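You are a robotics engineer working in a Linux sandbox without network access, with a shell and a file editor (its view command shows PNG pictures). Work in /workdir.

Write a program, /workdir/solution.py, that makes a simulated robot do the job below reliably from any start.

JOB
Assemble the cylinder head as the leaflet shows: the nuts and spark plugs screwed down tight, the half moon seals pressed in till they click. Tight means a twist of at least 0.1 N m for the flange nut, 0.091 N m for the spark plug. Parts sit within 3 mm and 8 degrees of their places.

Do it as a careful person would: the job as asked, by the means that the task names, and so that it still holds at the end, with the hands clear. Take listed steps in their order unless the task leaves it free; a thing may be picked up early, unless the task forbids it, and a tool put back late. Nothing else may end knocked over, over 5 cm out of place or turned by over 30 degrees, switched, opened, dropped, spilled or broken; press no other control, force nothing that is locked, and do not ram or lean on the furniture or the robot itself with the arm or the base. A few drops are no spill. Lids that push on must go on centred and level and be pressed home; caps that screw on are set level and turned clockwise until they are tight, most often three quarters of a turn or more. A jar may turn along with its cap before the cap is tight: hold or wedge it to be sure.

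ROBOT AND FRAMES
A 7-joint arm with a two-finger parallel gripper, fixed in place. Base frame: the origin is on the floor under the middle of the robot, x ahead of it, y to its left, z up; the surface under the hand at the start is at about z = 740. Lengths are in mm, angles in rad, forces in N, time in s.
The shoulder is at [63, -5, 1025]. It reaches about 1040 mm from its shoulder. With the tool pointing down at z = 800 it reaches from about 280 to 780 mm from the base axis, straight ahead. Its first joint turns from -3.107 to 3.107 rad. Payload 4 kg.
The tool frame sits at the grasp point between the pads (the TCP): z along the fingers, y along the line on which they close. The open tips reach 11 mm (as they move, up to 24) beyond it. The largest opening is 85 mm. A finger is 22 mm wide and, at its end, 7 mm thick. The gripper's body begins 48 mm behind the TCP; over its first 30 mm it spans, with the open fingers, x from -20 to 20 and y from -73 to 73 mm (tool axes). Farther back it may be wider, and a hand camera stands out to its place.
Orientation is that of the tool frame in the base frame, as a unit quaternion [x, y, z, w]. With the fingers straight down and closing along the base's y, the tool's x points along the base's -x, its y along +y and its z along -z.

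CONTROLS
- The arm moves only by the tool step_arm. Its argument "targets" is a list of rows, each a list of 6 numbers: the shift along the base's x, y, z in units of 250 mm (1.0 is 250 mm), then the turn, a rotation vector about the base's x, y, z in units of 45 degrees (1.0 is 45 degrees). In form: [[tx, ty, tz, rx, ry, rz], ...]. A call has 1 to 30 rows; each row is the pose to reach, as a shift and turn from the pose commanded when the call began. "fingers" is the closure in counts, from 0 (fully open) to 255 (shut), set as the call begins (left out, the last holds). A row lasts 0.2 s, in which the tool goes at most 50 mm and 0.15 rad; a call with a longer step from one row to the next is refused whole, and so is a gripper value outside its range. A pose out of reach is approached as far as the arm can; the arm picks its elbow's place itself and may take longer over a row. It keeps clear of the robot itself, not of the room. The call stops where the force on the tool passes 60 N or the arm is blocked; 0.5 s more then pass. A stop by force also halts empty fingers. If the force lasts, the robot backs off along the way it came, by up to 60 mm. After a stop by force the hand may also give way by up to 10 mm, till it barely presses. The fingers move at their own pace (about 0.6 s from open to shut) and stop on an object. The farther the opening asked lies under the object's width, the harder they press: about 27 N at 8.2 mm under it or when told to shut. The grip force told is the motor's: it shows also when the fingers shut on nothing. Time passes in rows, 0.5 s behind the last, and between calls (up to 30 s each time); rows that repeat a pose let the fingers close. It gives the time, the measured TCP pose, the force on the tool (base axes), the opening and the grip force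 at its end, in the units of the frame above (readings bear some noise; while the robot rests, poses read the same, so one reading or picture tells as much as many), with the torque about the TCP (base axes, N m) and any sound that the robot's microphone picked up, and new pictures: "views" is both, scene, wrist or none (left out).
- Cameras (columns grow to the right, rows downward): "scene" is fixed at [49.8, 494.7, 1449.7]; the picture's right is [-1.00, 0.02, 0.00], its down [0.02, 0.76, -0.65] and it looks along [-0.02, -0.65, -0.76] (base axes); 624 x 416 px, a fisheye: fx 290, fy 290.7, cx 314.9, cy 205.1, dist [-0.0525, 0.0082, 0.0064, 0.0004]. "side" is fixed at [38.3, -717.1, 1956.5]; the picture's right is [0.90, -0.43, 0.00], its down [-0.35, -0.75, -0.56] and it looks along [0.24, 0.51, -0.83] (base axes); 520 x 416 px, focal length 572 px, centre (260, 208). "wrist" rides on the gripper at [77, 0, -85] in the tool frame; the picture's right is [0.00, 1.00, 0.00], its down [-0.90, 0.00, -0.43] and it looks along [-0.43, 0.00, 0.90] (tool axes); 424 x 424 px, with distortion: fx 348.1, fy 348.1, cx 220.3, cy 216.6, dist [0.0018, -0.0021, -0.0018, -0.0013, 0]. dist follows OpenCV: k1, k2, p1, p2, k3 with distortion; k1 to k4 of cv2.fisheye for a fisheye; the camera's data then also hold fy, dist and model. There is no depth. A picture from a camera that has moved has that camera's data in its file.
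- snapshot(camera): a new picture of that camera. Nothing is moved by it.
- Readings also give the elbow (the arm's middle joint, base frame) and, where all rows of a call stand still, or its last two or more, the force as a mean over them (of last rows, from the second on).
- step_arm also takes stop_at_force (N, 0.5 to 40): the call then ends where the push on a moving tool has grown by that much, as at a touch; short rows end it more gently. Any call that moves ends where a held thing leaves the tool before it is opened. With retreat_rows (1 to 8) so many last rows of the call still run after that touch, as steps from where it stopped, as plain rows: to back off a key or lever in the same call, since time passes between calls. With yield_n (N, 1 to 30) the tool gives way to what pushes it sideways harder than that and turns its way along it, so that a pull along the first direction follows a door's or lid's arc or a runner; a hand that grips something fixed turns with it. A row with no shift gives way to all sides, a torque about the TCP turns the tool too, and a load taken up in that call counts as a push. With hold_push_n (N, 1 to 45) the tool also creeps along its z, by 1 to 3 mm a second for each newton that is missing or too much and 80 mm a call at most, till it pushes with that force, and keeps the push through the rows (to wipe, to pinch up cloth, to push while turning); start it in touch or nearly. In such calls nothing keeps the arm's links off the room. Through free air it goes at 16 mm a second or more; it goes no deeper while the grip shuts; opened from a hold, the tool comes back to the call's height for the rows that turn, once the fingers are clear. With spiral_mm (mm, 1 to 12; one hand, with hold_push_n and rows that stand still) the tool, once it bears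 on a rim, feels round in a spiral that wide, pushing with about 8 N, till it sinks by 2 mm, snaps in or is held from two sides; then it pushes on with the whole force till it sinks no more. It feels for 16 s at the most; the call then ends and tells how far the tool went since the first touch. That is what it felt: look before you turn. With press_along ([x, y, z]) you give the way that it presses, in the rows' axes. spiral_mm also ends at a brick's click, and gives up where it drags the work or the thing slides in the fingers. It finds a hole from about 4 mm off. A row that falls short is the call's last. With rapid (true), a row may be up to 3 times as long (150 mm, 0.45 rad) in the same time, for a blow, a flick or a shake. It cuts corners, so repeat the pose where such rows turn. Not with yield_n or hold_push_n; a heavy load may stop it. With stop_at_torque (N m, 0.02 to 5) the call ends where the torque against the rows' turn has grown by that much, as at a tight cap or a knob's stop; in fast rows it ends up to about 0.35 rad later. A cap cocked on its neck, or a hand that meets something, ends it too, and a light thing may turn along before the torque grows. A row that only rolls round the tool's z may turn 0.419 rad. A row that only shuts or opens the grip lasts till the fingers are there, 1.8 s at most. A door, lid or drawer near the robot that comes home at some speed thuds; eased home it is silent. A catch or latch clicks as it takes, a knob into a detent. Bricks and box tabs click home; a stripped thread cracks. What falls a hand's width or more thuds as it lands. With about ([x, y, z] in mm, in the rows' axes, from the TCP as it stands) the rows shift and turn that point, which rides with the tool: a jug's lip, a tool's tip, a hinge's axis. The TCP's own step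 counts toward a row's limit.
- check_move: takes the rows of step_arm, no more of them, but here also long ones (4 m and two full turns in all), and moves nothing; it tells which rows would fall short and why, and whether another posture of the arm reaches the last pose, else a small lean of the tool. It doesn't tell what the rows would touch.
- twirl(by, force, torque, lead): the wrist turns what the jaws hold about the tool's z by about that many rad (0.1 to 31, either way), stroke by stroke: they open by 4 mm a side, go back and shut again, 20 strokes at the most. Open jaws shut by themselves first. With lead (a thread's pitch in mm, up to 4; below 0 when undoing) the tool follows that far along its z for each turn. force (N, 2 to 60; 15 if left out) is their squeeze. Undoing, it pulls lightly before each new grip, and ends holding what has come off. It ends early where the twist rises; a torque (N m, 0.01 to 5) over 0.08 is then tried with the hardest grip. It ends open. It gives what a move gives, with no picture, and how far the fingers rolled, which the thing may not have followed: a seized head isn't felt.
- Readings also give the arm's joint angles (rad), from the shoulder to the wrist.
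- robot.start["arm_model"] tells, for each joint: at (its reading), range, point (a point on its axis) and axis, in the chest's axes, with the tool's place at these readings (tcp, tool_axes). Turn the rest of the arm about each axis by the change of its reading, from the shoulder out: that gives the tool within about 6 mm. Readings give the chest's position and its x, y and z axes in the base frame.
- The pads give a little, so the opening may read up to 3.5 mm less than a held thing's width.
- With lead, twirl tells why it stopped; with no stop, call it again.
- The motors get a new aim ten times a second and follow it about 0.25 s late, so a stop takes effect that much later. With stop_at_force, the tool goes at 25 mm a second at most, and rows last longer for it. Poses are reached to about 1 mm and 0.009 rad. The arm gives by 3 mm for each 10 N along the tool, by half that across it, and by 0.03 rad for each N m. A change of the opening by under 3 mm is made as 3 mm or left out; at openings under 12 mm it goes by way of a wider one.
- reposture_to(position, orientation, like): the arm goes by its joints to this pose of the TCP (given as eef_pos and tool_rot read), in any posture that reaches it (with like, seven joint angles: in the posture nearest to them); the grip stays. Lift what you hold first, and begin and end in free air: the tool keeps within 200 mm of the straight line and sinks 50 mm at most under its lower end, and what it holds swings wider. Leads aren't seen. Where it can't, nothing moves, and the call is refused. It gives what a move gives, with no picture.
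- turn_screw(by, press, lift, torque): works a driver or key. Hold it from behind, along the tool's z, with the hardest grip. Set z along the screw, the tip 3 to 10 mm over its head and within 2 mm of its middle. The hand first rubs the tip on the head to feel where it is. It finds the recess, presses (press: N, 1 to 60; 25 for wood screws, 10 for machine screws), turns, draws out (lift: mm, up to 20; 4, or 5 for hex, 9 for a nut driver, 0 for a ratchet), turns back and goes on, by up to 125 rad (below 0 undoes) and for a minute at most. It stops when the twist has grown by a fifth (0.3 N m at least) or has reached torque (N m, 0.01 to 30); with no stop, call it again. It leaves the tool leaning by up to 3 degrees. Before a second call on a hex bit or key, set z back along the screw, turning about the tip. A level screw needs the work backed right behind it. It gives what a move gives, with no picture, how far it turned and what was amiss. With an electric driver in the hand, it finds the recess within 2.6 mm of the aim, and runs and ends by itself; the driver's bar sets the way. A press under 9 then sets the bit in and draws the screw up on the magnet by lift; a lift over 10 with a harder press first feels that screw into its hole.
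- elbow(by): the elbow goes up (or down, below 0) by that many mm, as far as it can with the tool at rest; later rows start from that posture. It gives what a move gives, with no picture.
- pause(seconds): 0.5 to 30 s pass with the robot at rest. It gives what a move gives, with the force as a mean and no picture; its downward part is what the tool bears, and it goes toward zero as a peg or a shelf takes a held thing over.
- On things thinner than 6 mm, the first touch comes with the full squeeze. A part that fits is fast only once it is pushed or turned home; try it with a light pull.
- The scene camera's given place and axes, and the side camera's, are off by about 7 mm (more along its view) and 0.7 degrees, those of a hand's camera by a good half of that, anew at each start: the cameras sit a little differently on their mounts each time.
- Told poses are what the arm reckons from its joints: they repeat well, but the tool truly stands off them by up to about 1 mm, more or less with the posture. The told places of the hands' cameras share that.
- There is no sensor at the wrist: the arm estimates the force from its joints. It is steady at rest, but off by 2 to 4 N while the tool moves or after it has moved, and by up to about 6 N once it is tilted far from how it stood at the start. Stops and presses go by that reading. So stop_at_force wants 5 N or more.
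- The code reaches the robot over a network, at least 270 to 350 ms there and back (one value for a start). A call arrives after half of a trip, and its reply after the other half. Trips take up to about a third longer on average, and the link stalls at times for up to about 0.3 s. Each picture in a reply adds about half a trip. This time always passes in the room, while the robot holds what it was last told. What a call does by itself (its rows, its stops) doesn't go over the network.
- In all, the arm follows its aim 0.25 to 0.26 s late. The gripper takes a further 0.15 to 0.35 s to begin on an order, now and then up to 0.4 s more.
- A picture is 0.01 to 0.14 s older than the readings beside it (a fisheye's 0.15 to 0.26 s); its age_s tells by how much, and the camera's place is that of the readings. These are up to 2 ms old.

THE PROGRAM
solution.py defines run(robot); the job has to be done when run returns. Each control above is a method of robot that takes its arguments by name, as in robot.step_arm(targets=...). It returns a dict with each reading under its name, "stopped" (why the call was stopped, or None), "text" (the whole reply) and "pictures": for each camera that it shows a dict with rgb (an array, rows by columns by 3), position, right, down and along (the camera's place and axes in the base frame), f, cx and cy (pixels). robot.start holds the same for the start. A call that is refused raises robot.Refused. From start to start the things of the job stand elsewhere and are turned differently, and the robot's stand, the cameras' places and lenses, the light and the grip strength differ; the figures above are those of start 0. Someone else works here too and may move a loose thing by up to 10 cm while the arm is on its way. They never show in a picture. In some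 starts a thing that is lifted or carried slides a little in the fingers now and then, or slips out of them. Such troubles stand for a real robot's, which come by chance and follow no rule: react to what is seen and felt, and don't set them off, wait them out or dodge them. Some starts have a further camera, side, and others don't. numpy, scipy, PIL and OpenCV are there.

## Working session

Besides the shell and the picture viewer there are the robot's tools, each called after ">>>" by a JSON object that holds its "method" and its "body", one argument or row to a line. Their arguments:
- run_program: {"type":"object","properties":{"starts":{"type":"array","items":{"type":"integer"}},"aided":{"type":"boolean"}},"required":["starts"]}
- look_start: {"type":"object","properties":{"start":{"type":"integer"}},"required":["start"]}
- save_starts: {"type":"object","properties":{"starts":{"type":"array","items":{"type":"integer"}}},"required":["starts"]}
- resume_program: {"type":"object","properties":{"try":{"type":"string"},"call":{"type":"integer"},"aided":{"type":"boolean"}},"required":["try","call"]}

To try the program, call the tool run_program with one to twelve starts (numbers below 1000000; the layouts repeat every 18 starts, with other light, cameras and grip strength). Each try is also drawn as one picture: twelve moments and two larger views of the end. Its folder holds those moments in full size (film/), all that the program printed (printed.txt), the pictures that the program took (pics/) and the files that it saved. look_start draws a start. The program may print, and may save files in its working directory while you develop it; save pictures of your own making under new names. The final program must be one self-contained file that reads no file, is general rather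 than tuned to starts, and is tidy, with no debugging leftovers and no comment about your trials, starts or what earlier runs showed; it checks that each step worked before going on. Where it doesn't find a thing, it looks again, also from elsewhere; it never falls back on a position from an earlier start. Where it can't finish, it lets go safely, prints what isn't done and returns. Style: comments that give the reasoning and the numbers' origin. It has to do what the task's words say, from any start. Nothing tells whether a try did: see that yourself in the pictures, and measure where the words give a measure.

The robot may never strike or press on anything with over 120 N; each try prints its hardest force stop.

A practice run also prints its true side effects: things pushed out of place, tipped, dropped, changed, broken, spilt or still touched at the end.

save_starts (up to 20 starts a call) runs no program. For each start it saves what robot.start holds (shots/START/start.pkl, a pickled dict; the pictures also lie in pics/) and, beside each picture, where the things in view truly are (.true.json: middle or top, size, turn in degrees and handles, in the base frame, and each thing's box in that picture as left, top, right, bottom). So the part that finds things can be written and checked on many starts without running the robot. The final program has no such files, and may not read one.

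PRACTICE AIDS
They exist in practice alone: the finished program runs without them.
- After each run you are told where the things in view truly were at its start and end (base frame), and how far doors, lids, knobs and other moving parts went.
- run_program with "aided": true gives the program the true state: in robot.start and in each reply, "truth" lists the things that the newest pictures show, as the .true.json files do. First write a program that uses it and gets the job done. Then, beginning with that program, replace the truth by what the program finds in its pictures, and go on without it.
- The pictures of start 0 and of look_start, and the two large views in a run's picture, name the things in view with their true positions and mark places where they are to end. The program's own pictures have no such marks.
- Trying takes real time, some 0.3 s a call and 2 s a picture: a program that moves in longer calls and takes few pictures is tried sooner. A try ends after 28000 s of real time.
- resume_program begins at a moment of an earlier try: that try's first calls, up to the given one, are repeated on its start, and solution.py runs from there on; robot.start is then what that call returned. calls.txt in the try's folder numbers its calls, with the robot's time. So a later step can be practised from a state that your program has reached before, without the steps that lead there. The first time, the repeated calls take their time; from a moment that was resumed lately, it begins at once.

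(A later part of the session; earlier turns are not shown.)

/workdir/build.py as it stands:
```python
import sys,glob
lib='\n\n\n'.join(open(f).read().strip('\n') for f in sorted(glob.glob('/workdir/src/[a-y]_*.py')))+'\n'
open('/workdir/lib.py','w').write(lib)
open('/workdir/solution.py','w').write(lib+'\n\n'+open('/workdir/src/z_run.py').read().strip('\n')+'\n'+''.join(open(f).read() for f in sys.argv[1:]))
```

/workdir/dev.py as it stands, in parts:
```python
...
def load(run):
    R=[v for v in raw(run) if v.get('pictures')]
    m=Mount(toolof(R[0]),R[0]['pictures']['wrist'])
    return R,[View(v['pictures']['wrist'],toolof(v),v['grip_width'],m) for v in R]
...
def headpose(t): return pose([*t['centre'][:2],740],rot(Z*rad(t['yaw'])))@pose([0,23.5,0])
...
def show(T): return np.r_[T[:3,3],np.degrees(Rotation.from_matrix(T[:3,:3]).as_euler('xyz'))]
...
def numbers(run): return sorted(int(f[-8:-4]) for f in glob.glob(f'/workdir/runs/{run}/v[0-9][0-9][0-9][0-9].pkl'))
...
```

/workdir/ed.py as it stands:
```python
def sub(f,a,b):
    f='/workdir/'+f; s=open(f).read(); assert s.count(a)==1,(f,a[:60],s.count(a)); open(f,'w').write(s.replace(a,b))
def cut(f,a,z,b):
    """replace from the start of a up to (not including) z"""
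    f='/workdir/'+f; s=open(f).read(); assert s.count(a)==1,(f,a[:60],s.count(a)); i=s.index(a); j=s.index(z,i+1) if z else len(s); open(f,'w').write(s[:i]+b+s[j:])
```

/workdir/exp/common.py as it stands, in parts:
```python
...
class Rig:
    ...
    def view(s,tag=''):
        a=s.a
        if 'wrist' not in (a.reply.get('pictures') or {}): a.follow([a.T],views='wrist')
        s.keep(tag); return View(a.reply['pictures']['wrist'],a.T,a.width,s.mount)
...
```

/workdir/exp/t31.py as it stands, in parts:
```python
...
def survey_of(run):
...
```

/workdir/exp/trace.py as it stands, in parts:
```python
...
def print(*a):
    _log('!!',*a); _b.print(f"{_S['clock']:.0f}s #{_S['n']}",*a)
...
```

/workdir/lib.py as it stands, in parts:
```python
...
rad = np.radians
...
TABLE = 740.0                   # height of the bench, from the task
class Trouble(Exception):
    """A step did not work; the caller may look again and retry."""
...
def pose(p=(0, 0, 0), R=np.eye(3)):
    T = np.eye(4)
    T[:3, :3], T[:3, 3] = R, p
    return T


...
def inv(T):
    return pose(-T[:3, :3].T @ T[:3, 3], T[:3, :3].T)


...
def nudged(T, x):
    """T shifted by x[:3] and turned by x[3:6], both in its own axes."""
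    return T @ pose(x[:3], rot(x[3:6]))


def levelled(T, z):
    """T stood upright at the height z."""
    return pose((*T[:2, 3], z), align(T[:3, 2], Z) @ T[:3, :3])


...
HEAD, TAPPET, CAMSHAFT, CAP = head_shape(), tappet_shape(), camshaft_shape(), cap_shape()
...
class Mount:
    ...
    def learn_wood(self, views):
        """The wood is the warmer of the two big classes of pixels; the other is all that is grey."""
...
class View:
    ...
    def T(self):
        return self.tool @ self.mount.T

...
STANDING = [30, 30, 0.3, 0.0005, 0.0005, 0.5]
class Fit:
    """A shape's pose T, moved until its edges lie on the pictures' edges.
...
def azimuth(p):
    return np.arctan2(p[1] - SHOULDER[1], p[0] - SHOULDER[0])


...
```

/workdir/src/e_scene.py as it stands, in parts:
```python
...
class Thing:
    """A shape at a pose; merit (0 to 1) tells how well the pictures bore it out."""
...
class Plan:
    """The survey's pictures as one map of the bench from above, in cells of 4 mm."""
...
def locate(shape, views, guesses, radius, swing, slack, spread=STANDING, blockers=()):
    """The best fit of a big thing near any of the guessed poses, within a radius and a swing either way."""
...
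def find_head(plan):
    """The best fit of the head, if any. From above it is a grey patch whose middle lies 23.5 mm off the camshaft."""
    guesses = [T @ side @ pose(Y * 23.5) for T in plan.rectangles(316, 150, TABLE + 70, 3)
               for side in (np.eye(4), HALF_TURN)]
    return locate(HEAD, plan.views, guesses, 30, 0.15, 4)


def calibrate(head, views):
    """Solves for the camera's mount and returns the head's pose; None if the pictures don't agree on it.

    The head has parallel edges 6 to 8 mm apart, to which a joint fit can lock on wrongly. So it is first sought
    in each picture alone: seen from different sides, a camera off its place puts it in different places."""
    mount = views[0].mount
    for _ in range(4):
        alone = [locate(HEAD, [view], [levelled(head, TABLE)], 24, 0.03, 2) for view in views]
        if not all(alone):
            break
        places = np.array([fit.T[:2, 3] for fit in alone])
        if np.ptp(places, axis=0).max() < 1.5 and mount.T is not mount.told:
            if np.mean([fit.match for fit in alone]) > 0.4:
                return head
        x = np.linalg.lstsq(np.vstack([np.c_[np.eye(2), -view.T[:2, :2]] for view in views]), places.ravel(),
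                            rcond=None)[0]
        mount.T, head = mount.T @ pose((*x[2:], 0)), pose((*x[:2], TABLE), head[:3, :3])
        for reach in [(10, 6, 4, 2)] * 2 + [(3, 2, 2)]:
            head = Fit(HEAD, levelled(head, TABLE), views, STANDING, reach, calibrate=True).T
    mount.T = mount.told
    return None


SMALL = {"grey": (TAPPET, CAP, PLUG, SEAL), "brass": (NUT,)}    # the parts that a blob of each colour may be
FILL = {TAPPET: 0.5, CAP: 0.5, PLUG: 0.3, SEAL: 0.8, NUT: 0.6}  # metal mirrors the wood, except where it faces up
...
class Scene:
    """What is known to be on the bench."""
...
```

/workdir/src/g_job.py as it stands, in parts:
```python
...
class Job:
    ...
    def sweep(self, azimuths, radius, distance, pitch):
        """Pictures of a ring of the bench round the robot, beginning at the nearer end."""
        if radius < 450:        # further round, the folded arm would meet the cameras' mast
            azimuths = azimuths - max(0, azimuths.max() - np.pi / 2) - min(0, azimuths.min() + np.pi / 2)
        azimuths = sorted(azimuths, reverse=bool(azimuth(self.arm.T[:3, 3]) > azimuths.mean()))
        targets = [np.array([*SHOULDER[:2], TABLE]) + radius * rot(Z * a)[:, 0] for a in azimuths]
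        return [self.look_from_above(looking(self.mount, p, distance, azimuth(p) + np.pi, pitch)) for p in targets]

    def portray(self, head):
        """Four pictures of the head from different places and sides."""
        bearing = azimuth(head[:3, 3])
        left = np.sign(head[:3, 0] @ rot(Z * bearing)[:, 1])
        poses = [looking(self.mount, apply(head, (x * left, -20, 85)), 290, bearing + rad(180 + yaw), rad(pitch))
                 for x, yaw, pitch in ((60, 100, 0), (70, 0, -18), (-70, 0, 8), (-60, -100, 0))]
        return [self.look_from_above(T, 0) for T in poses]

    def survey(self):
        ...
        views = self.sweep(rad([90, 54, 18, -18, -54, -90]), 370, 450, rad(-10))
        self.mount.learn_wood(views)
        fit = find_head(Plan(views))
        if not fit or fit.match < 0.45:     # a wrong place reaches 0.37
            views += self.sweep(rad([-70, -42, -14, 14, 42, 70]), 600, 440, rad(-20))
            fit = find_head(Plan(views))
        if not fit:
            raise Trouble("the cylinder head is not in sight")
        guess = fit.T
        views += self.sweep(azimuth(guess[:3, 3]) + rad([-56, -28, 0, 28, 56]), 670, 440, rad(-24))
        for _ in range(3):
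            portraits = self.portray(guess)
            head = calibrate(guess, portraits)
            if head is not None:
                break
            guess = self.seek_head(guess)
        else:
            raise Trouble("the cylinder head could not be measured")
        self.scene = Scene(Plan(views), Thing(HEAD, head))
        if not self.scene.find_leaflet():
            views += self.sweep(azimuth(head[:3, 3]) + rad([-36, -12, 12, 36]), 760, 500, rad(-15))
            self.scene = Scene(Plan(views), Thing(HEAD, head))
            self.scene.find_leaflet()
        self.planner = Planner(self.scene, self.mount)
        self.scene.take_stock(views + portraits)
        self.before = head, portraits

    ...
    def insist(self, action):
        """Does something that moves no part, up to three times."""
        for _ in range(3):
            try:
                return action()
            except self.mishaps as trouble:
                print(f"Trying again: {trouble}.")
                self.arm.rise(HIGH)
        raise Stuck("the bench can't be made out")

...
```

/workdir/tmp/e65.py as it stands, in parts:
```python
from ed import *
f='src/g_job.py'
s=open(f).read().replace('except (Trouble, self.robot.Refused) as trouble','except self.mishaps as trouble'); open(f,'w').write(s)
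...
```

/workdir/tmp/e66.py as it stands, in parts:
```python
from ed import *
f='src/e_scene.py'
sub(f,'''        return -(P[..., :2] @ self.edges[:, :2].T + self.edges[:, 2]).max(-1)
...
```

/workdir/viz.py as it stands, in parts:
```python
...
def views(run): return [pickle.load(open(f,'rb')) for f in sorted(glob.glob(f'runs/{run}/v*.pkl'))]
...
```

```bash
cd /workdir && cat > tmp/e1.py <<'EOF'
from ed import *
cut('src/e_scene.py','def calibrate(head, views):','SMALL = {"grey"','''def calibrate(head, views):
    """Solves for the camera's mount, till the pictures agree on the head's pose, and returns that.

    The head has parallel edges 6 to 8 mm apart, to which a joint fit can lock on wrongly. So it is first sought
    in each picture alone: seen from different sides, a camera off its place puts it in different places."""
    mount = views[0].mount
    for solved in range(4):
        alone = [locate(HEAD, [view], [levelled(head, TABLE)], 24, 0.03, 2) for view in views]
        if not all(alone):
            break
        places = np.array([fit.T[:2, 3] for fit in alone])
        if solved and np.ptp(places, axis=0).max() < 1.5 and np.mean([fit.match for fit in alone]) > 0.4:
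            return head
        effects = np.vstack([np.c_[np.eye(2), -view.T[:2, :2]] for view in views])
        place, offset = np.linalg.lstsq(effects, places.ravel(), rcond=None)[0].reshape(2, 2)
        mount.T, head = mount.T @ pose((*offset, 0)), pose((*place, TABLE), head[:3, :3])
        for reach in [(10, 6, 4, 2)] * 2 + [(3, 2, 2)]:
            head = Fit(HEAD, levelled(head, TABLE), views, STANDING, reach, calibrate=True).T
    mount.T = mount.told
    raise Trouble("the pictures don't agree on where the cylinder head is")


''')
cut('src/g_job.py','        guess = fit.T\n','        self.scene = Scene(Plan(views), Thing(HEAD, head))\n        if not','''        views += self.sweep(azimuth(fit.T[:3, 3]) + rad([-56, -28, 0, 28, 56]), 670, 440, rad(-24))
        portraits = self.portray(fit.T)
        head = calibrate(fit.T, portraits)
''')
sub('src/g_job.py','''"""Does something that moves no part, up to three times."""
        for _ in range(3):''','''"""Does something that moves no part, up to five times."""
        for _ in range(5):''')
EOF
./py tmp/e1.py && python build.py exp/trace.py && sed -n '/def survey/,/def seek_head/p' src/g_job.py && cat > exp/t51.py <<'EOF'
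# robustness of the survey against the mount's error
import sys; sys.path.insert(0,'exp')
from t31 import *
rng=np.random.default_rng(int(sys.argv[1]))
for run in sys.argv[2:]:
    V,tr=survey_of(run); m=V[0].mount
    m.learn_wood(V[:6])
    H=headpose([t for t in tr if t['name']=='cylinder head'][0])
    ref=calibrate(H,V[-4:]); M=m.T.copy()
    print(run,show(inv(m.told)@M),show(inv(H)@ref))
    for k in range(4):
        e=rng.normal(size=6)*[5,5,11,0.011,0.011,0.011]
        m.told=m.T=nudged(M,e)
        f=find_head(Plan(V[:6]))
        try: head=calibrate(f.T,V[-4:])
        except Trouble as t: print('FAILED',t); head=H
        print('    ',np.r_[e[:3],np.degrees(e[3:])].round(1),'first',round(f.match,2),show(inv(H)@f.T)[[0,1,5]],show(inv(M)@m.T),show(inv(ref)@head)[[0,1,5]],flush=True)
EOF
(timeout 570 ./py exp/t51.py 11 037_start31 036_start18 024_start26 024_start19 024_start22 037_start24 037_start30 > tmp/o1.txt 2>&1 &  timeout 570 ./py exp/t51.py 12 036_start23 037_start28 024_start25 024_start34 036_start20 036_start21 037_start27 037_start29 > tmp/o2.txt 2>&1; wait); cat tmp/o1.txt tmp/o2.txt
```

```text
    def survey(self):
        """Maps the bench from a near ring of pictures and a far ring round the head. The head's portraits also
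        tell how the camera truly sits on the hand."""
        self.unwind(anyway=True)
        views = self.sweep(rad([90, 54, 18, -18, -54, -90]), 370, 450, rad(-10))
        self.mount.learn_wood(views)
        fit = find_head(Plan(views))
        if not fit or fit.match < 0.45:     # a wrong place reaches 0.37
            views += self.sweep(rad([-70, -42, -14, 14, 42, 70]), 600, 440, rad(-20))
            fit = find_head(Plan(views))
        if not fit:
            raise Trouble("the cylinder head is not in sight")
        views += self.sweep(azimuth(fit.T[:3, 3]) + rad([-56, -28, 0, 28, 56]), 670, 440, rad(-24))
        portraits = self.portray(fit.T)
        head = calibrate(fit.T, portraits)
        self.scene = Scene(Plan(views), Thing(HEAD, head))
        if not self.scene.find_leaflet():
            views += self.sweep(azimuth(head[:3, 3]) + rad([-36, -12, 12, 36]), 760, 500, rad(-15))
            self.scene = Scene(Plan(views), Thing(HEAD, head))
            self.scene.find_leaflet()
        self.planner = Planner(self.scene, self.mount)
        self.scene.take_stock(views + portraits)
        self.before = head, portraits

    def seek_head(self, head):
037_start31 [ -1.5    2.79 -12.19   0.35  -0.23   0.79] [-0.63  1.27 -0.04  0.02 -0.02 -0.16]
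     [ 0.2  6.8 13.5 -0.3 -0.2 -0.3] first 0.44 [-4.42 -8.52  0.32] [ 0.12  0.05 -0.01  0.01 -0.02  0.04] [ 0.02 -0.   -0.04]
     [ 2.8 -0.3  8.2 -1.2  1.  -0.1] first 0.55 [ 7.6  -7.12 -0.1 ] [ 0.07 -0.02 -0.   -0.   -0.01  0.04] [ 0.03 -0.   -0.04]
     [ 3.4 -0.7 -4.2  0.3  0.5 -0.1] first 0.71 [ 6.38  4.11 -0.02] [ 0.13  0.06 -0.04  0.01 -0.02  0.05] [ 0.04  0.   -0.05]
     [-0.8  3.4 -9.6 -1.   0.2 -0.4] first 0.33 [-1.6  -5.33  0.34] [ 0.04  0.03 -0.06  0.   -0.01  0.02] [ 0.02 -0.   -0.02]
036_start18 [1.64 4.25 2.49 0.34 0.27 0.01] [ 0.34 -0.07  0.03 -0.06 -0.01 -0.45]
     [-9.6 -4.1 -5.1 -0.8 -0.9  0. ] first 0.25 [14.49 -0.85  1.54] [-0.02 -0.02  0.   -0.01  0.    0.  ] [ 0.01  0.   -0.  ]
     [ 4.5 -1.2 -8.2  0.2  0.5 -0.2] first 0.53 [-7.17 -3.23 -0.5 ] [-0.07  0.06 -0.04  0.01  0.01 -0.02] [-0.01 -0.    0.02]
     [ 2.7  5.2 -2.3 -0.5  0.2  0.2] first 0.49 [-5.89  7.1  -0.71] [ 0.02  0.04 -0.02  0.   -0.    0.01] [-0.    0.   -0.01]
     [ 5.5 -6.4 -7.3 -0.5 -1.1  0.1] first 0.47 [ 2.34 -4.59 -0.52] [ 0.23 -0.03  0.03 -0.   -0.04  0.05] [ 0.01 -0.   -0.06]
024_start26 [-1.22  0.63  1.98  0.16 -0.46  0.2 ] [-0.43  1.27  0.03 -0.01  0.    0.05]
     [ 2.6 -3.7 15.2  0.5  0.4  0.3] first 0.22 [ 0.95  8.57 -0.02] [ 0.13  0.01  0.04  0.01 -0.02  0.05] [ 0.03  0.01 -0.05]
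     [ 4.8 -6.7  6.8  0.4 -1.1  0.2] first 0.49 [-2.01  8.46 -0.39] [ 0.39 -0.02  0.07  0.   -0.06  0.1 ] [ 0.06  0.01 -0.11]
     [-1.3  3.9 -4.8 -0.   0.2 -0.6] first 0.61 [-1.58 -1.99  0.63] [-0.07  0.04 -0.04  0.    0.01 -0.03] [-0.02 -0.01  0.03]
     [ 3.  -0.5  5.4 -0.3  0.7  0.4] first 0.54 [ 7.23 -0.51 -0.21] [ 0.11 -0.03  0.03 -0.   -0.02  0.05] [ 0.03  0.   -0.05]
024_start19 [-1.09 -0.3   0.59 -0.04 -0.18  0.19] [ 0.24  0.59  0.01 -0.06 -0.02 -0.41]
     [-0.9  3.2 13.9  1.1 -1.   0.6] first 0.26 [-1.81  5.61 -2.05] [ 0.22  0.    0.02  0.01 -0.04  0.08] [ 0.05  0.01 -0.08]
     [  2.3  -0.5 -11.1   0.8  -0.8   0.4] first 0.43 [ 6.03  9.08 -1.09] [ 0.2  -0.01 -0.02  0.01 -0.03  0.07] [ 0.05  0.01 -0.07]
     [ 6.5 -8.  -3.3 -0.8  0.2  1. ] first 0.67 [10.35 -1.75 -1.33] [ 0.26 -0.12  0.04 -0.01 -0.04  0.09] [ 0.07  0.01 -0.1 ]
     [10.1 -8.9 -6.3  0.4  1.   0.3] first 0.64 [21.62  1.43 -0.4 ] [ 0.09 -0.04  0.01 -0.   -0.01  0.03] [ 0.03  0.   -0.03]
024_start22 [ 2.09  3.92 -0.67 -0.02 -0.1  -0.01] [-0.47  0.53 -0.05 -0.04  0.02 -0.14]
     [-3.7  1.5 -0.2 -0.1 -0.5  0.2] first 0.75 [ 5.31  2.12 -0.42] [ 0.08  0.01  0.    0.   -0.02  0.03] [ 0.01 -0.   -0.03]
     [ 1.5 -0.5 -2.4 -0.8 -0.3  0.8] first 0.72 [-1.15  5.57 -0.88] [ 0.21 -0.05  0.02 -0.01 -0.03  0.07] [ 0.02  0.   -0.08]
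     [-1.  -7.2 14.7  0.3  1.3  0. ] first 0.28 [-10.71  -2.93  -0.07] [-0.13 -0.    0.03  0.    0.02 -0.03] [-0.01 -0.    0.03]
     [-2.3 -7.2 14.6  1.6 -0.5 -0.4] first 0.28 [ -5.32 -12.09   1.06] [ 0.    0.03  0.02  0.01 -0.   -0.01] [-0.   -0.01  0.01]
037_start24 [-0.97  1.87  1.51  0.21 -0.18 -0.27] [ 0.83  0.44 -0.02 -0.01  0.01 -0.48]
     [ 3.  -4.2 -3.  -0.2  0.1  0.7] first 0.8 [ 6.89  3.08 -1.08] [ 0.11 -0.02  0.02 -0.   -0.02  0.04] [ 0.03  0.   -0.04]
     [ 0.1  4.6 -4.6  0.2 -1.3 -0.9] first 0.58 [-9.34  0.6   0.07] [-0.05  0.04 -0.04  0.    0.   -0.04] [-0.04 -0.    0.04]
     [ 4.  -3.   6.4  0.3  0.8  0.5] first 0.64 [11.02  1.5  -0.87] [0.   0.01 0.01 0.   0.   0.01] [ 0.01  0.   -0.01]
     [ 5.1 -0.6 -7.7 -0.5 -0.3 -0.7] first 0.65 [ 1.85  0.43 -0.01] [-0.09  0.01 -0.03 -0.    0.01 -0.05] [-0.03 -0.01  0.05]
037_start30 [-1.02  1.63  2.31  0.45  0.   -0.2 ] [-0.98 -0.24 -0.09 -0.04  0.05  0.4 ]
     [-2.7 -0.5  2.8 -0.2 -1.2 -0. ] first 0.54 [-10.09  -2.97   0.29] [ 0.06  0.01  0.01  0.   -0.01  0.01] [-0.   -0.   -0.01]
     [ 1.1  5.4  6.4 -0.4 -0.5  1.3] first 0.63 [-0.9  -9.12 -0.88] [ 0.29  0.01  0.05  0.   -0.05  0.1 ] [ 0.06  0.   -0.1 ]
     [ 3.8  9.2 23.4 -0.5  0.2  0.3] first 0.31 [  4.35 -14.45   0.08] [ 0.03  0.02  0.03  0.   -0.    0.01] [ 0.01 -0.01 -0.01]
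     [ 2.8  2.7  2.2  0.1 -0.9 -0.1] first 0.72 [-3.85 -3.07  0.43] [ 0.09  0.03 -0.    0.01 -0.02  0.01] [ 0.    0.   -0.01]
036_start23 [ 3.51  4.15 -2.56  0.38  0.05 -0.17] [-0.61  0.87 -0.06 -0.02  0.03 -0.2 ]
     [-0.   5.2  8.2  0.5  1.  -0.8] first 0.37 [ 5.73 -0.56 -0.01] [-0.27  0.07 -0.06  0.01  0.04 -0.09] [-0.05 -0.    0.1 ]
     [-3.1 -6.6 -1.2  0.6 -0.   0.3] first 0.54 [ 1.13 10.76 -0.39] [ 0.03  0.02 -0.    0.01 -0.    0.01] [ 0.01  0.01 -0.01]
     [ -9.6   0.7 -10.    1.1   0.6   0.6] first 0.49 [-6.68  6.85 -0.65] [-0.07  0.08 -0.05  0.01  0.01  0.  ] [-0. -0.  0.]
     [-0.3  3.1  7.2 -0.2 -0.3 -0.1] first 0.6 [-3.37 -3.39 -0.07] [ 0.02  0.03 -0.01  0.   -0.   -0.01] [-0.01 -0.    0.  ]
037_start28 [-0.84  1.4  -5.3  -0.06  0.31  0.19] [-0.23  0.39 -0.08 -0.02  0.02  0.29]
     [-3.  -3.  -3.1 -0.5  0.5 -1. ] first 0.77 [-2.21  2.52  1.33] [-0.32  0.03 -0.05 -0.    0.05 -0.1 ] [-0.06 -0.    0.11]
     [ 4.1 -3.1 -6.  -0.9 -0.1 -0.2] first 0.72 [ 2.93 -0.08  0.38] [ 0.01 -0.03 -0.01 -0.01 -0.    0.  ] [ 0. -0. -0.]
     [ 1.  -2.7  1.   1.1  0.3 -0.4] first 0.73 [2.31 9.27 0.74] [-0.13  0.06 -0.03  0.01  0.02 -0.03] [-0.02  0.    0.04]
     [ 4.8 -0.6  6.5  0.4 -0.2 -1.2] first 0.7 [0.66 2.14 1.3 ] [-0.18  0.04 -0.03  0.    0.03 -0.07] [-0.04  0.    0.08]
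024_start25 [-0.27 -4.26  7.76 -0.34 -0.15  0.05] [ 0.61  0.31 -0.03 -0.04 -0.02 -0.25]
     [-1.7  2.8 -4.2  0.3  0.6 -0.3] first 0.73 [-0.75  0.83 -0.03] [-0.13  0.01 -0.01  0.    0.02 -0.04] [-0.01  0.    0.04]
     [ 6.2  8.1 11.9  0.7  0.7  1.4] first 0.5 [-6.27 10.06 -1.7 ] [ 0.31 -0.04  0.05  0.   -0.05  0.11] [ 0.01  0.   -0.12]
     [ 0.9  0.   6.6 -0.6 -1.  -0.6] first 0.61 [7.09 2.05 0.26] [ 0.09 -0.07  0.04 -0.01 -0.02  0.01] [ 0.01 -0.   -0.02]
     [  1.9   2.4 -16.9  -1.2  -0.2  -0.1] first 0.32 [ 3.97  8.14 -0.04] [ 0.09 -0.06  0.   -0.01 -0.02  0.02] [ 0.    0.   -0.02]
024_start34 [-0.57 -0.21  5.35 -0.02 -0.12 -0.21] [-0.47  0.39 -0.05 -0.02 -0.03  0.21]
     [-0.2  3.4 13.5  0.1  0.4 -0.7] first 0.37 [-2.88 -5.92  0.16] [-0.22  0.04 -0.    0.    0.03 -0.07] [-0.05 -0.01  0.08]
     [-5.9  1.2  7.3  0.5  0.4  0.5] first 0.6 [-3.33 -0.14 -0.03] [-0.06  0.01  0.01  0.    0.01 -0.  ] [-0.01 -0.    0.  ]
     [ 4.  -8.8 -8.1  0.3  0.4 -1. ] first 0.46 [5.47 8.89 1.16] [-0.22  0.01 -0.01 -0.    0.04 -0.09] [-0.05  0.    0.09]
     [ 5.9 -2.2 -2.6  0.2  0.5 -0.9] first 0.39 [ 5.44  4.41 -0.35] [-0.2   0.02 -0.02 -0.    0.03 -0.08] [-0.05 -0.    0.09]
036_start20 [-1.98 -0.22  1.41  0.27  0.02  0.14] [ 0.52  0.18  0.03 -0.04  0.   -0.29]
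     [ 4.9  0.4 -8.5 -0.2 -1.4 -0.4] first 0.49 [-3.71 -1.11 -0.46] [ 0.12  0.05 -0.01  0.01 -0.02  0.02] [ 0.01 -0.   -0.03]
     [ 0.9 -3.5 -3.6 -0.1  0.   0.6] first 0.69 [ 1.01  5.17 -0.92] [ 0.1   0.    0.02  0.   -0.01  0.06] [ 0.03  0.   -0.06]
     [-0.1 -1.3  5.9  1.3 -0.2  0.3] first 0.61 [-3.49  6.48 -0.65] [ 0.08  0.06  0.01  0.02 -0.01  0.04] [ 0.01  0.   -0.04]
     [-7.9  6.7  7.3  0.8 -0.  -0.7] first 0.65 [-6.76 -7.87  0.24] [-0.2   0.1  -0.07  0.02  0.03 -0.06] [-0.06 -0.02  0.07]
036_start21 [ 1.01  3.29 -1.08  0.17  0.09 -0.07] [-0.08  0.75 -0.05 -0.01  0.02  0.22]
     [ 4.4  3.8 -9.5 -0.9  0.3 -0.1] first 0.37 [ 4.77 -6.53  0.25] [-0.04  0.02 -0.04 -0.    0.01 -0.01] [-0.   -0.01  0.02]
     [13.1 -3.1 -5.8 -0.1 -1.  -0.6] first 0.61 [5.72 4.9  0.59] [ 0.17  0.01  0.    0.   -0.03  0.02] [ 0.01  0.01 -0.03]
     [ 8.2 -0.7 -6.7 -0.8  0.4  0.4] first 0.64 [10.2  -1.15 -0.26] [ 0.14 -0.01  0.   -0.   -0.02  0.04] [ 0.03 -0.   -0.04]
     [ 1.3 -1.9  3.4  0.2 -0.4  0.4] first 0.74 [-1.73  3.01 -0.16] [ 0.15  0.01  0.02  0.   -0.02  0.04] [ 0.02  0.   -0.05]
037_start27 [ 1.42  2.72 -5.45 -0.04 -0.34  0.32] [ 0.35  0.14 -0.03 -0.03 -0.    0.43]
     [-10.6  -6.4  -3.3  -0.1  -0.7   0.2] first 0.5 [-13.88  10.57   0.28] [ 0.17 -0.01  0.02  0.   -0.03  0.05] [ 0.02  0.01 -0.06]
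     [ 5.3  2.3  2.5  0.5  0.3 -0.7] first 0.6 [6.14 3.09 1.18] [ 0.03  0.04 -0.03  0.01 -0.   -0.01] [-0.  0.  0.]
     [ -1.    6.5 -12.5   0.   -0.2  -0.6] first 0.37 [-3.56 -2.69  1.  ] [ 0.04  0.04 -0.06  0.   -0.01 -0.  ] [-0. -0. -0.]
     [-5.1  0.5  3.5  0.2 -0.9 -0.2] first 0.69 [-10.13   0.29   0.63] [ 0.16 -0.    0.01  0.   -0.03  0.04] [ 0.02  0.   -0.04]
037_start29 [ 1.99  1.2  -1.47  0.33 -0.1  -0.31] [-0.86  0.13 -0.05 -0.02  0.    0.1 ]
     [1.7 4.7 7.4 0.5 0.7 0.5] first 0.65 [ 5.55 -4.11 -0.14] [ 0.01  0.04 -0.01  0.01  0.    0.01] [ 0.01 -0.   -0.01]
     [-4.1  0.3 -7.8 -1.5 -1.1  1.3] first 0.39 [ -7.54 -10.44  -1.38] [ 0.32 -0.03  0.04 -0.01 -0.05  0.11] [ 0.07 -0.01 -0.11]
     [ -5.6 -11.2  -6.4   1.   -0.    0.3] first 0.58 [-8.17 18.08 -0.07] [-0.04  0.   -0.01  0.01  0.01 -0.01] [-0.01  0.01  0.01]
     [-1.4 -0.4 13.9  0.5 -0.1  0.6] first 0.32 [-1.08  0.15 -0.44] [ 0.09  0.02  0.03  0.01 -0.01  0.03] [ 0.02  0.   -0.03]
```

```bash
cd /workdir && cat > tmp/q4.py <<'EOF'
import sys; sys.path.insert(0,'exp')
from t31 import *
for run in sys.argv[1:]:
    V,tr=survey_of(run); m=V[0].mount
    H=headpose([t for t in tr if t['name']=='cylinder head'][0])
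    ref=calibrate(H,V[-4:])
    r=pickle.load(open(f'runs/{run}/v{numbers(run)[-1]:04d}.pkl','rb'))
    r0=pickle.load(open(f'runs/{run}/v{numbers(run)[0]:04d}.pkl','rb'))
    print(run,'calibrated now vs run',show(inv(r['mount'])@m.T),'told now vs run',show(inv(r0['mount'])@m.told))
EOF
./py tmp/q4.py 037_start31 036_start18 036_start23 037_start24
```

```text
037_start31 calibrated now vs run [-0.1   0.02 -0.04  0.    0.06  0.04] told now vs run [1.14 0.71 0.31 0.   0.06 0.04]
036_start18 calibrated now vs run [-0.05  0.2  -0.04  0.11 -0.   -0.1 ] told now vs run [-0.73  1.16  0.71  0.11  0.   -0.1 ]
036_start23 calibrated now vs run [ 0.13  0.34 -0.1   0.17 -0.08 -0.03] told now vs run [-0.99  0.12  0.18  0.17 -0.08 -0.03]
037_start24 calibrated now vs run [ 0.03 -0.12  0.04 -0.06 -0.03 -0.02] told now vs run [-1.09 -0.26 -0.13 -0.06 -0.03 -0.02]
```

>>> {"method": "run_program", "body": {
  "starts": [32,33,35,49,37,38],
  "aided": true
}}

```text
start 32: the program ran to its end; ended at 1911 s after 309 calls; force stops 0; side effects: none; picture: runs/038_start32/film.png
truly, at the start (base frame, mm): cylinder head middle [380.0, 401.0, 803.0], turned -34.0 degrees; bucket tappet middle [115.0, 594.0, 761.0], turned -47.0 degrees; bucket tappet middle [156.0, 572.0, 761.0], turned 118.0 degrees; bucket tappet middle [162.0, 639.0, 761.0], turned -47.0 degrees; bucket tappet middle [210.0, 588.0, 761.0], turned -47.0 degrees; camshaft middle [526.0, 210.0, 781.0], turned 45.0 degrees; cam bearing cap middle [361.0, 211.0, 749.0], turned 22.0 degrees; cam bearing cap middle [784.0, 147.0, 749.0], turned 85.0 degrees; flange nut middle [587.0, 178.0, 754.0], turned -45.0 degrees; flange nut middle [706.0, 215.0, 754.0], turned 48.0 degrees; flange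 nut middle [462.0, 64.0, 749.0], turned 66.0 degrees; flange nut middle [585.0, 98.0, 754.0], turned 170.0 degrees; spark plug middle [60.0, 542.0, 782.0], turned -47.0 degrees; spark plug middle [108.0, 492.0, 782.0], turned -47.0 degrees; half moon seal middle [61.0, 605.0, 758.0], turned -147.0 degrees; half moon seal middle [167.0, 393.0, 749.0], turned 177.0 degrees
truly, at the end (base frame, mm): cylinder head middle [380.0, 401.0, 803.0], turned -34.0 degrees; bucket tappet middle [433.0, 396.0, 813.0], turned 161.0 degrees; bucket tappet middle [480.0, 365.0, 813.0], turned 0.0 degrees; bucket tappet middle [307.0, 478.0, 813.0], turned 17.0 degrees; bucket tappet middle [354.0, 447.0, 813.0], turned 29.0 degrees; camshaft middle [394.0, 421.0, 838.0], turned 146.0 degrees; cam bearing cap middle [331.0, 463.0, 847.0], turned 146.0 degrees; cam bearing cap middle [456.0, 381.0, 847.0], turned -34.0 degrees; flange nut middle [317.0, 442.0, 862.0], turned -18.0 degrees; flange nut middle [345.0, 484.0, 862.0], turned 98.0 degrees; flange nut middle [442.0, 359.0, 862.0], turned -19.0 degrees; flange nut middle [470.0, 401.0, 862.0], turned 159.0 degrees; spark plug middle [296.0, 383.0, 827.0], turned -92.0 degrees; spark plug middle [396.0, 317.0, 827.0], turned -62.0 degrees; half moon seal middle [268.0, 505.0, 830.0], turned 146.0 degrees; half moon seal middle [520.0, 338.0, 830.0], turned 147.0 degrees
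468s #142 Trying again: the flange nut slipped out of the jaws.
1908s #308 The cylinder head is assembled.
1911s #309 end

start 33: the program ran to its end; ended at 1907 s after 300 calls; force stops 0; side effects: none; picture: runs/038_start33/film.png
truly, at the start (base frame, mm): cylinder head middle [439.0, 294.0, 803.0], turned -47.0 degrees; bucket tappet middle [214.0, 527.0, 761.0], turned -100.0 degrees; bucket tappet middle [240.0, 488.0, 761.0], turned -45.0 degrees; bucket tappet middle [237.0, 583.0, 761.0], turned -45.0 degrees; bucket tappet middle [286.0, 534.0, 761.0], turned -45.0 degrees; camshaft middle [624.0, 151.0, 781.0], turned 47.0 degrees; cam bearing cap middle [677.0, -41.0, 749.0], turned 65.0 degrees; cam bearing cap middle [765.0, 129.0, 758.0], turned -134.0 degrees; flange nut middle [706.0, 134.0, 754.0], turned 133.0 degrees; flange nut middle [427.0, 123.0, 745.0], turned 137.0 degrees; flange nut middle [619.0, 27.0, 754.0], turned 57.0 degrees; flange nut middle [859.0, 175.0, 745.0], turned -70.0 degrees; spark plug middle [138.0, 484.0, 782.0], turned -45.0 degrees; spark plug middle [187.0, 435.0, 782.0], turned -45.0 degrees; half moon seal middle [213.0, 353.0, 749.0], turned 22.0 degrees; half moon seal middle [489.0, 461.0, 749.0], turned -129.0 degrees
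truly, at the end (base frame, mm): cylinder head middle [439.0, 294.0, 803.0], turned -47.0 degrees; bucket tappet middle [424.0, 345.0, 813.0], turned -57.0 degrees; bucket tappet middle [488.0, 276.0, 813.0], turned -155.0 degrees; bucket tappet middle [527.0, 235.0, 813.0], turned -169.0 degrees; bucket tappet middle [387.0, 386.0, 813.0], turned 31.0 degrees; camshaft middle [456.0, 311.0, 838.0], turned 133.0 degrees; cam bearing cap middle [406.0, 365.0, 847.0], turned 133.0 degrees; cam bearing cap middle [508.0, 255.0, 847.0], turned 132.0 degrees; flange nut middle [387.0, 349.0, 862.0], turned -153.0 degrees; flange nut middle [526.0, 272.0, 862.0], turned 84.0 degrees; flange nut middle [489.0, 238.0, 862.0], turned 27.0 degrees; flange nut middle [424.0, 383.0, 862.0], turned 25.0 degrees; spark plug middle [353.0, 296.0, 827.0], turned -77.0 degrees; spark plug middle [434.0, 208.0, 827.0], turned -78.0 degrees; half moon seal middle [354.0, 422.0, 830.0], turned -48.0 degrees; half moon seal middle [559.0, 199.0, 830.0], turned -48.0 degrees
480s #140 Trying again: the flange nut slipped out of the jaws.
1904s #299 The cylinder head is assembled.
1907s #300 end

start 35: the program ran to its end; ended at 1884 s after 302 calls; force stops 0; side effects: none; picture: runs/038_start35/film.png
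truly, at the start (base frame, mm): cylinder head middle [375.0, -184.0, 803.0], turned -82.0 degrees; bucket tappet middle [355.0, 138.0, 761.0], turned 163.0 degrees; bucket tappet middle [369.0, 74.0, 761.0], turned -85.0 degrees; bucket tappet middle [427.0, 150.0, 761.0], turned -85.0 degrees; bucket tappet middle [426.0, 75.0, 761.0], turned 132.0 degrees; camshaft middle [400.0, -435.0, 781.0], turned 0.0 degrees; cam bearing cap middle [233.0, -311.0, 749.0], turned -1.0 degrees; cam bearing cap middle [450.0, -636.0, 749.0], turned 135.0 degrees; flange nut middle [420.0, -500.0, 754.0], turned -90.0 degrees; flange nut middle [519.0, -573.0, 754.0], turned -64.0 degrees; flange nut middle [276.0, -533.0, 754.0], turned -159.0 degrees; flange nut middle [368.0, -557.0, 754.0], turned 37.0 degrees; spark plug middle [288.0, 137.0, 782.0], turned -85.0 degrees; spark plug middle [295.0, 67.0, 782.0], turned -85.0 degrees; half moon seal middle [411.0, 219.0, 748.0], turned 153.0 degrees; half moon seal middle [532.0, 230.0, 749.0], turned 173.0 degrees
truly, at the end (base frame, mm): cylinder head middle [375.0, -184.0, 803.0], turned -82.0 degrees; bucket tappet middle [392.0, -134.0, 813.0], turned 56.0 degrees; bucket tappet middle [405.0, -228.0, 813.0], turned 175.0 degrees; bucket tappet middle [413.0, -283.0, 813.0], turned 175.0 degrees; bucket tappet middle [384.0, -79.0, 813.0], turned 45.0 degrees; camshaft middle [399.0, -180.0, 838.0], turned 98.0 degrees; cam bearing cap middle [409.0, -255.0, 847.0], turned -82.0 degrees; cam bearing cap middle [388.0, -107.0, 847.0], turned 98.0 degrees; flange nut middle [384.0, -259.0, 862.0], turned -68.0 degrees; flange nut middle [434.0, -252.0, 862.0], turned -12.0 degrees; flange nut middle [413.0, -103.0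, 862.0], turned -131.0 degrees; flange nut middle [363.0, -110.0, 862.0], turned 50.0 degrees; spark plug middle [305.0, -133.0, 827.0], turned -141.0 degrees; spark plug middle [322.0, -252.0, 827.0], turned -141.0 degrees; half moon seal middle [378.0, -31.0, 830.0], turned 98.0 degrees; half moon seal middle [420.0, -330.0, 830.0], turned 97.0 degrees
1881s #301 The cylinder head is assembled.
1884s #302 end

start 49: the program ran to its end; ended at 1928 s after 308 calls; force stops 0; side effects: none; picture: runs/038_start49/film.png
truly, at the start (base frame, mm): cylinder head middle [437.0, -59.0, 803.0], turned -85.0 degrees; bucket tappet middle [411.0, 291.0, 761.0], turned -95.0 degrees; bucket tappet middle [404.0, 221.0, 761.0], turned -95.0 degrees; bucket tappet middle [454.0, 283.0, 761.0], turned 5.0 degrees; bucket tappet middle [469.0, 215.0, 761.0], turned -95.0 degrees; camshaft middle [450.0, -285.0, 781.0], turned 0.0 degrees; cam bearing cap middle [496.0, -506.0, 749.0], turned 109.0 degrees; cam bearing cap middle [392.0, -369.0, 758.0], turned 93.0 degrees; flange nut middle [450.0, -350.0, 754.0], turned -120.0 degrees; flange nut middle [595.0, -463.0, 745.0], turned 7.0 degrees; flange nut middle [551.0, -351.0, 754.0], turned 6.0 degrees; flange nut middle [280.0, -349.0, 745.0], turned 161.0 degrees; spark plug middle [336.0, 297.0, 782.0], turned -95.0 degrees; spark plug middle [329.0, 228.0, 782.0], turned -95.0 degrees; half moon seal middle [514.0, 141.0, 749.0], turned -157.0 degrees; half moon seal middle [489.0, 351.0, 749.0], turned -160.0 degrees
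truly, at the end (base frame, mm): cylinder head middle [437.0, -59.0, 803.0], turned -85.0 degrees; bucket tappet middle [465.0, -104.0, 813.0], turned 145.0 degrees; bucket tappet middle [469.0, -160.0, 813.0], turned 140.0 degrees; bucket tappet middle [452.0, 46.0, 813.0], turned 74.0 degrees; bucket tappet middle [457.0, -10.0, 813.0], turned 136.0 degrees; camshaft middle [461.0, -57.0, 838.0], turned 95.0 degrees; cam bearing cap middle [467.0, -132.0, 847.0], turned 95.0 degrees; cam bearing cap middle [454.0, 18.0, 847.0], turned 95.0 degrees; flange nut middle [479.0, 20.0, 862.0], turned -134.0 degrees; flange nut middle [430.0, 16.0, 862.0], turned 10.0 degrees; flange nut middle [442.0, -134.0, 862.0], turned -12.0 degrees; flange nut middle [492.0, -130.0, 862.0], turned 150.0 degrees; spark plug middle [380.0, -124.0, 827.0], turned -175.0 degrees; spark plug middle [370.0, -4.0, 827.0], turned -146.0 degrees; half moon seal middle [473.0, -207.0, 830.0], turned 95.0 degrees; half moon seal middle [448.0, 93.0, 830.0], turned 95.0 degrees
148s #38 Trying again: the tappet slipped out of the jaws.
221s #60 Trying again: the tappet slipped out of the jaws.
1925s #307 The cylinder head is assembled.
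1928s #308 end

start 37: the program ran to its end; ended at 2033 s after 345 calls; force stops 0; side effects: none; picture: runs/038_start37/film.png
truly, at the start (base frame, mm): cylinder head middle [542.0, -174.0, 803.0], turned -71.0 degrees; bucket tappet middle [534.0, 120.0, 761.0], turned -21.0 degrees; bucket tappet middle [515.0, 75.0, 761.0], turned -90.0 degrees; bucket tappet middle [580.0, 145.0, 761.0], turned -90.0 degrees; bucket tappet middle [580.0, 75.0, 761.0], turned -90.0 degrees; camshaft middle [550.0, -435.0, 781.0], turned 0.0 degrees; cam bearing cap middle [426.0, -555.0, 758.0], turned 162.0 degrees; cam bearing cap middle [693.0, -523.0, 756.0], turned -47.0 degrees; flange nut middle [590.0, -529.0, 754.0], turned 135.0 degrees; flange nut middle [386.0, -341.0, 745.0], turned -3.0 degrees; flange nut middle [470.0, -601.0, 747.0], turned -14.0 degrees; flange nut middle [505.0, -663.0, 745.0], turned -143.0 degrees; spark plug middle [440.0, 145.0, 782.0], turned -90.0 degrees; spark plug middle [440.0, 75.0, 782.0], turned -90.0 degrees; half moon seal middle [382.0, 57.0, 749.0], turned 11.0 degrees; half moon seal middle [634.0, 98.0, 758.0], turned 31.0 degrees
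truly, at the end (base frame, mm): cylinder head middle [542.0, -174.0, 803.0], turned -71.0 degrees; bucket tappet middle [550.0, -121.0, 813.0], turned -100.0 degrees; bucket tappet middle [532.0, -68.0, 813.0], turned 174.0 degrees; bucket tappet middle [598.0, -264.0, 813.0], turned -179.0 degrees; bucket tappet middle [580.0, -210.0, 813.0], turned -152.0 degrees; camshaft middle [565.0, -166.0, 838.0], turned 109.0 degrees; cam bearing cap middle [589.0, -237.0, 847.0], turned 109.0 degrees; cam bearing cap middle [541.0, -95.0, 847.0], turned 109.0 degrees; flange nut middle [613.0, -229.0, 862.0], turned 123.0 degrees; flange nut middle [565.0, -87.0, 862.0], turned 2.0 degrees; flange nut middle [565.0, -245.0, 862.0], turned -57.0 degrees; flange nut middle [517.0, -103.0, 862.0], turned -177.0 degrees; spark plug middle [464.0, -137.0, 827.0], turned -119.0 degrees; spark plug middle [503.0, -250.0, 827.0], turned -130.0 degrees; half moon seal middle [517.0, -23.0, 830.0], turned -71.0 degrees; half moon seal middle [614.0, -309.0, 830.0], turned 109.0 degrees
134s #33 Trying again: the tappet is no longer where it was.
389s #113 Trying again: the bearing cap slipped out of the jaws.
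1002s #199 Trying again: the flange nut slipped out of the jaws.
2031s #344 The cylinder head is assembled.
2033s #345 end

start 38: the program ran to its end; ended at 1926 s after 301 calls; force stops 0; side effects: none; picture: runs/038_start38/film.png
truly, at the start (base frame, mm): cylinder head middle [470.0, 350.0, 803.0], turned -83.0 degrees; bucket tappet middle [227.0, 559.0, 761.0], turned 41.0 degrees; bucket tappet middle [276.0, 523.0, 761.0], turned -45.0 degrees; bucket tappet middle [272.0, 619.0, 761.0], turned -45.0 degrees; bucket tappet middle [322.0, 569.0, 761.0], turned -45.0 degrees; camshaft middle [661.0, 187.0, 781.0], turned 45.0 degrees; cam bearing cap middle [738.0, -53.0, 749.0], turned 104.0 degrees; cam bearing cap middle [728.0, 46.0, 758.0], turned -73.0 degrees; flange nut middle [682.0, 119.0, 754.0], turned 134.0 degrees; flange nut middle [597.0, 13.0, 745.0], turned -170.0 degrees; flange nut middle [754.0, 204.0, 754.0], turned -124.0 degrees; flange nut middle [797.0, 3.0, 745.0], turned 76.0 degrees; spark plug middle [173.0, 520.0, 782.0], turned -45.0 degrees; spark plug middle [223.0, 470.0, 782.0], turned -45.0 degrees; half moon seal middle [169.0, 650.0, 749.0], turned 151.0 degrees; half moon seal middle [356.0, 741.0, 749.0], turned 175.0 degrees
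truly, at the end (base frame, mm): cylinder head middle [470.0, 350.0, 803.0], turned -83.0 degrees; bucket tappet middle [488.0, 399.0, 813.0], turned 67.0 degrees; bucket tappet middle [482.0, 455.0, 813.0], turned -10.0 degrees; bucket tappet middle [499.0, 306.0, 813.0], turned -27.0 degrees; bucket tappet middle [505.0, 250.0, 813.0], turned -12.0 degrees; camshaft middle [494.0, 353.0, 838.0], turned 97.0 degrees; cam bearing cap middle [502.0, 278.0, 847.0], turned -83.0 degrees; cam bearing cap middle [485.0, 426.0, 847.0], turned 97.0 degrees; flange nut middle [527.0, 281.0, 862.0], turned 168.0 degrees; flange nut middle [460.0, 424.0, 862.0], turned 170.0 degrees; flange nut middle [478.0, 275.0, 862.0], turned -71.0 degrees; flange nut middle [510.0, 430.0, 862.0], turned 46.0 degrees; spark plug middle [401.0, 402.0, 827.0], turned -82.0 degrees; spark plug middle [415.0, 283.0, 827.0], turned -84.0 degrees; half moon seal middle [476.0, 502.0, 830.0], turned 97.0 degrees; half moon seal middle [511.0, 202.0, 830.0], turned 96.0 degrees
1923s #300 The cylinder head is assembled.
1926s #301 end
```

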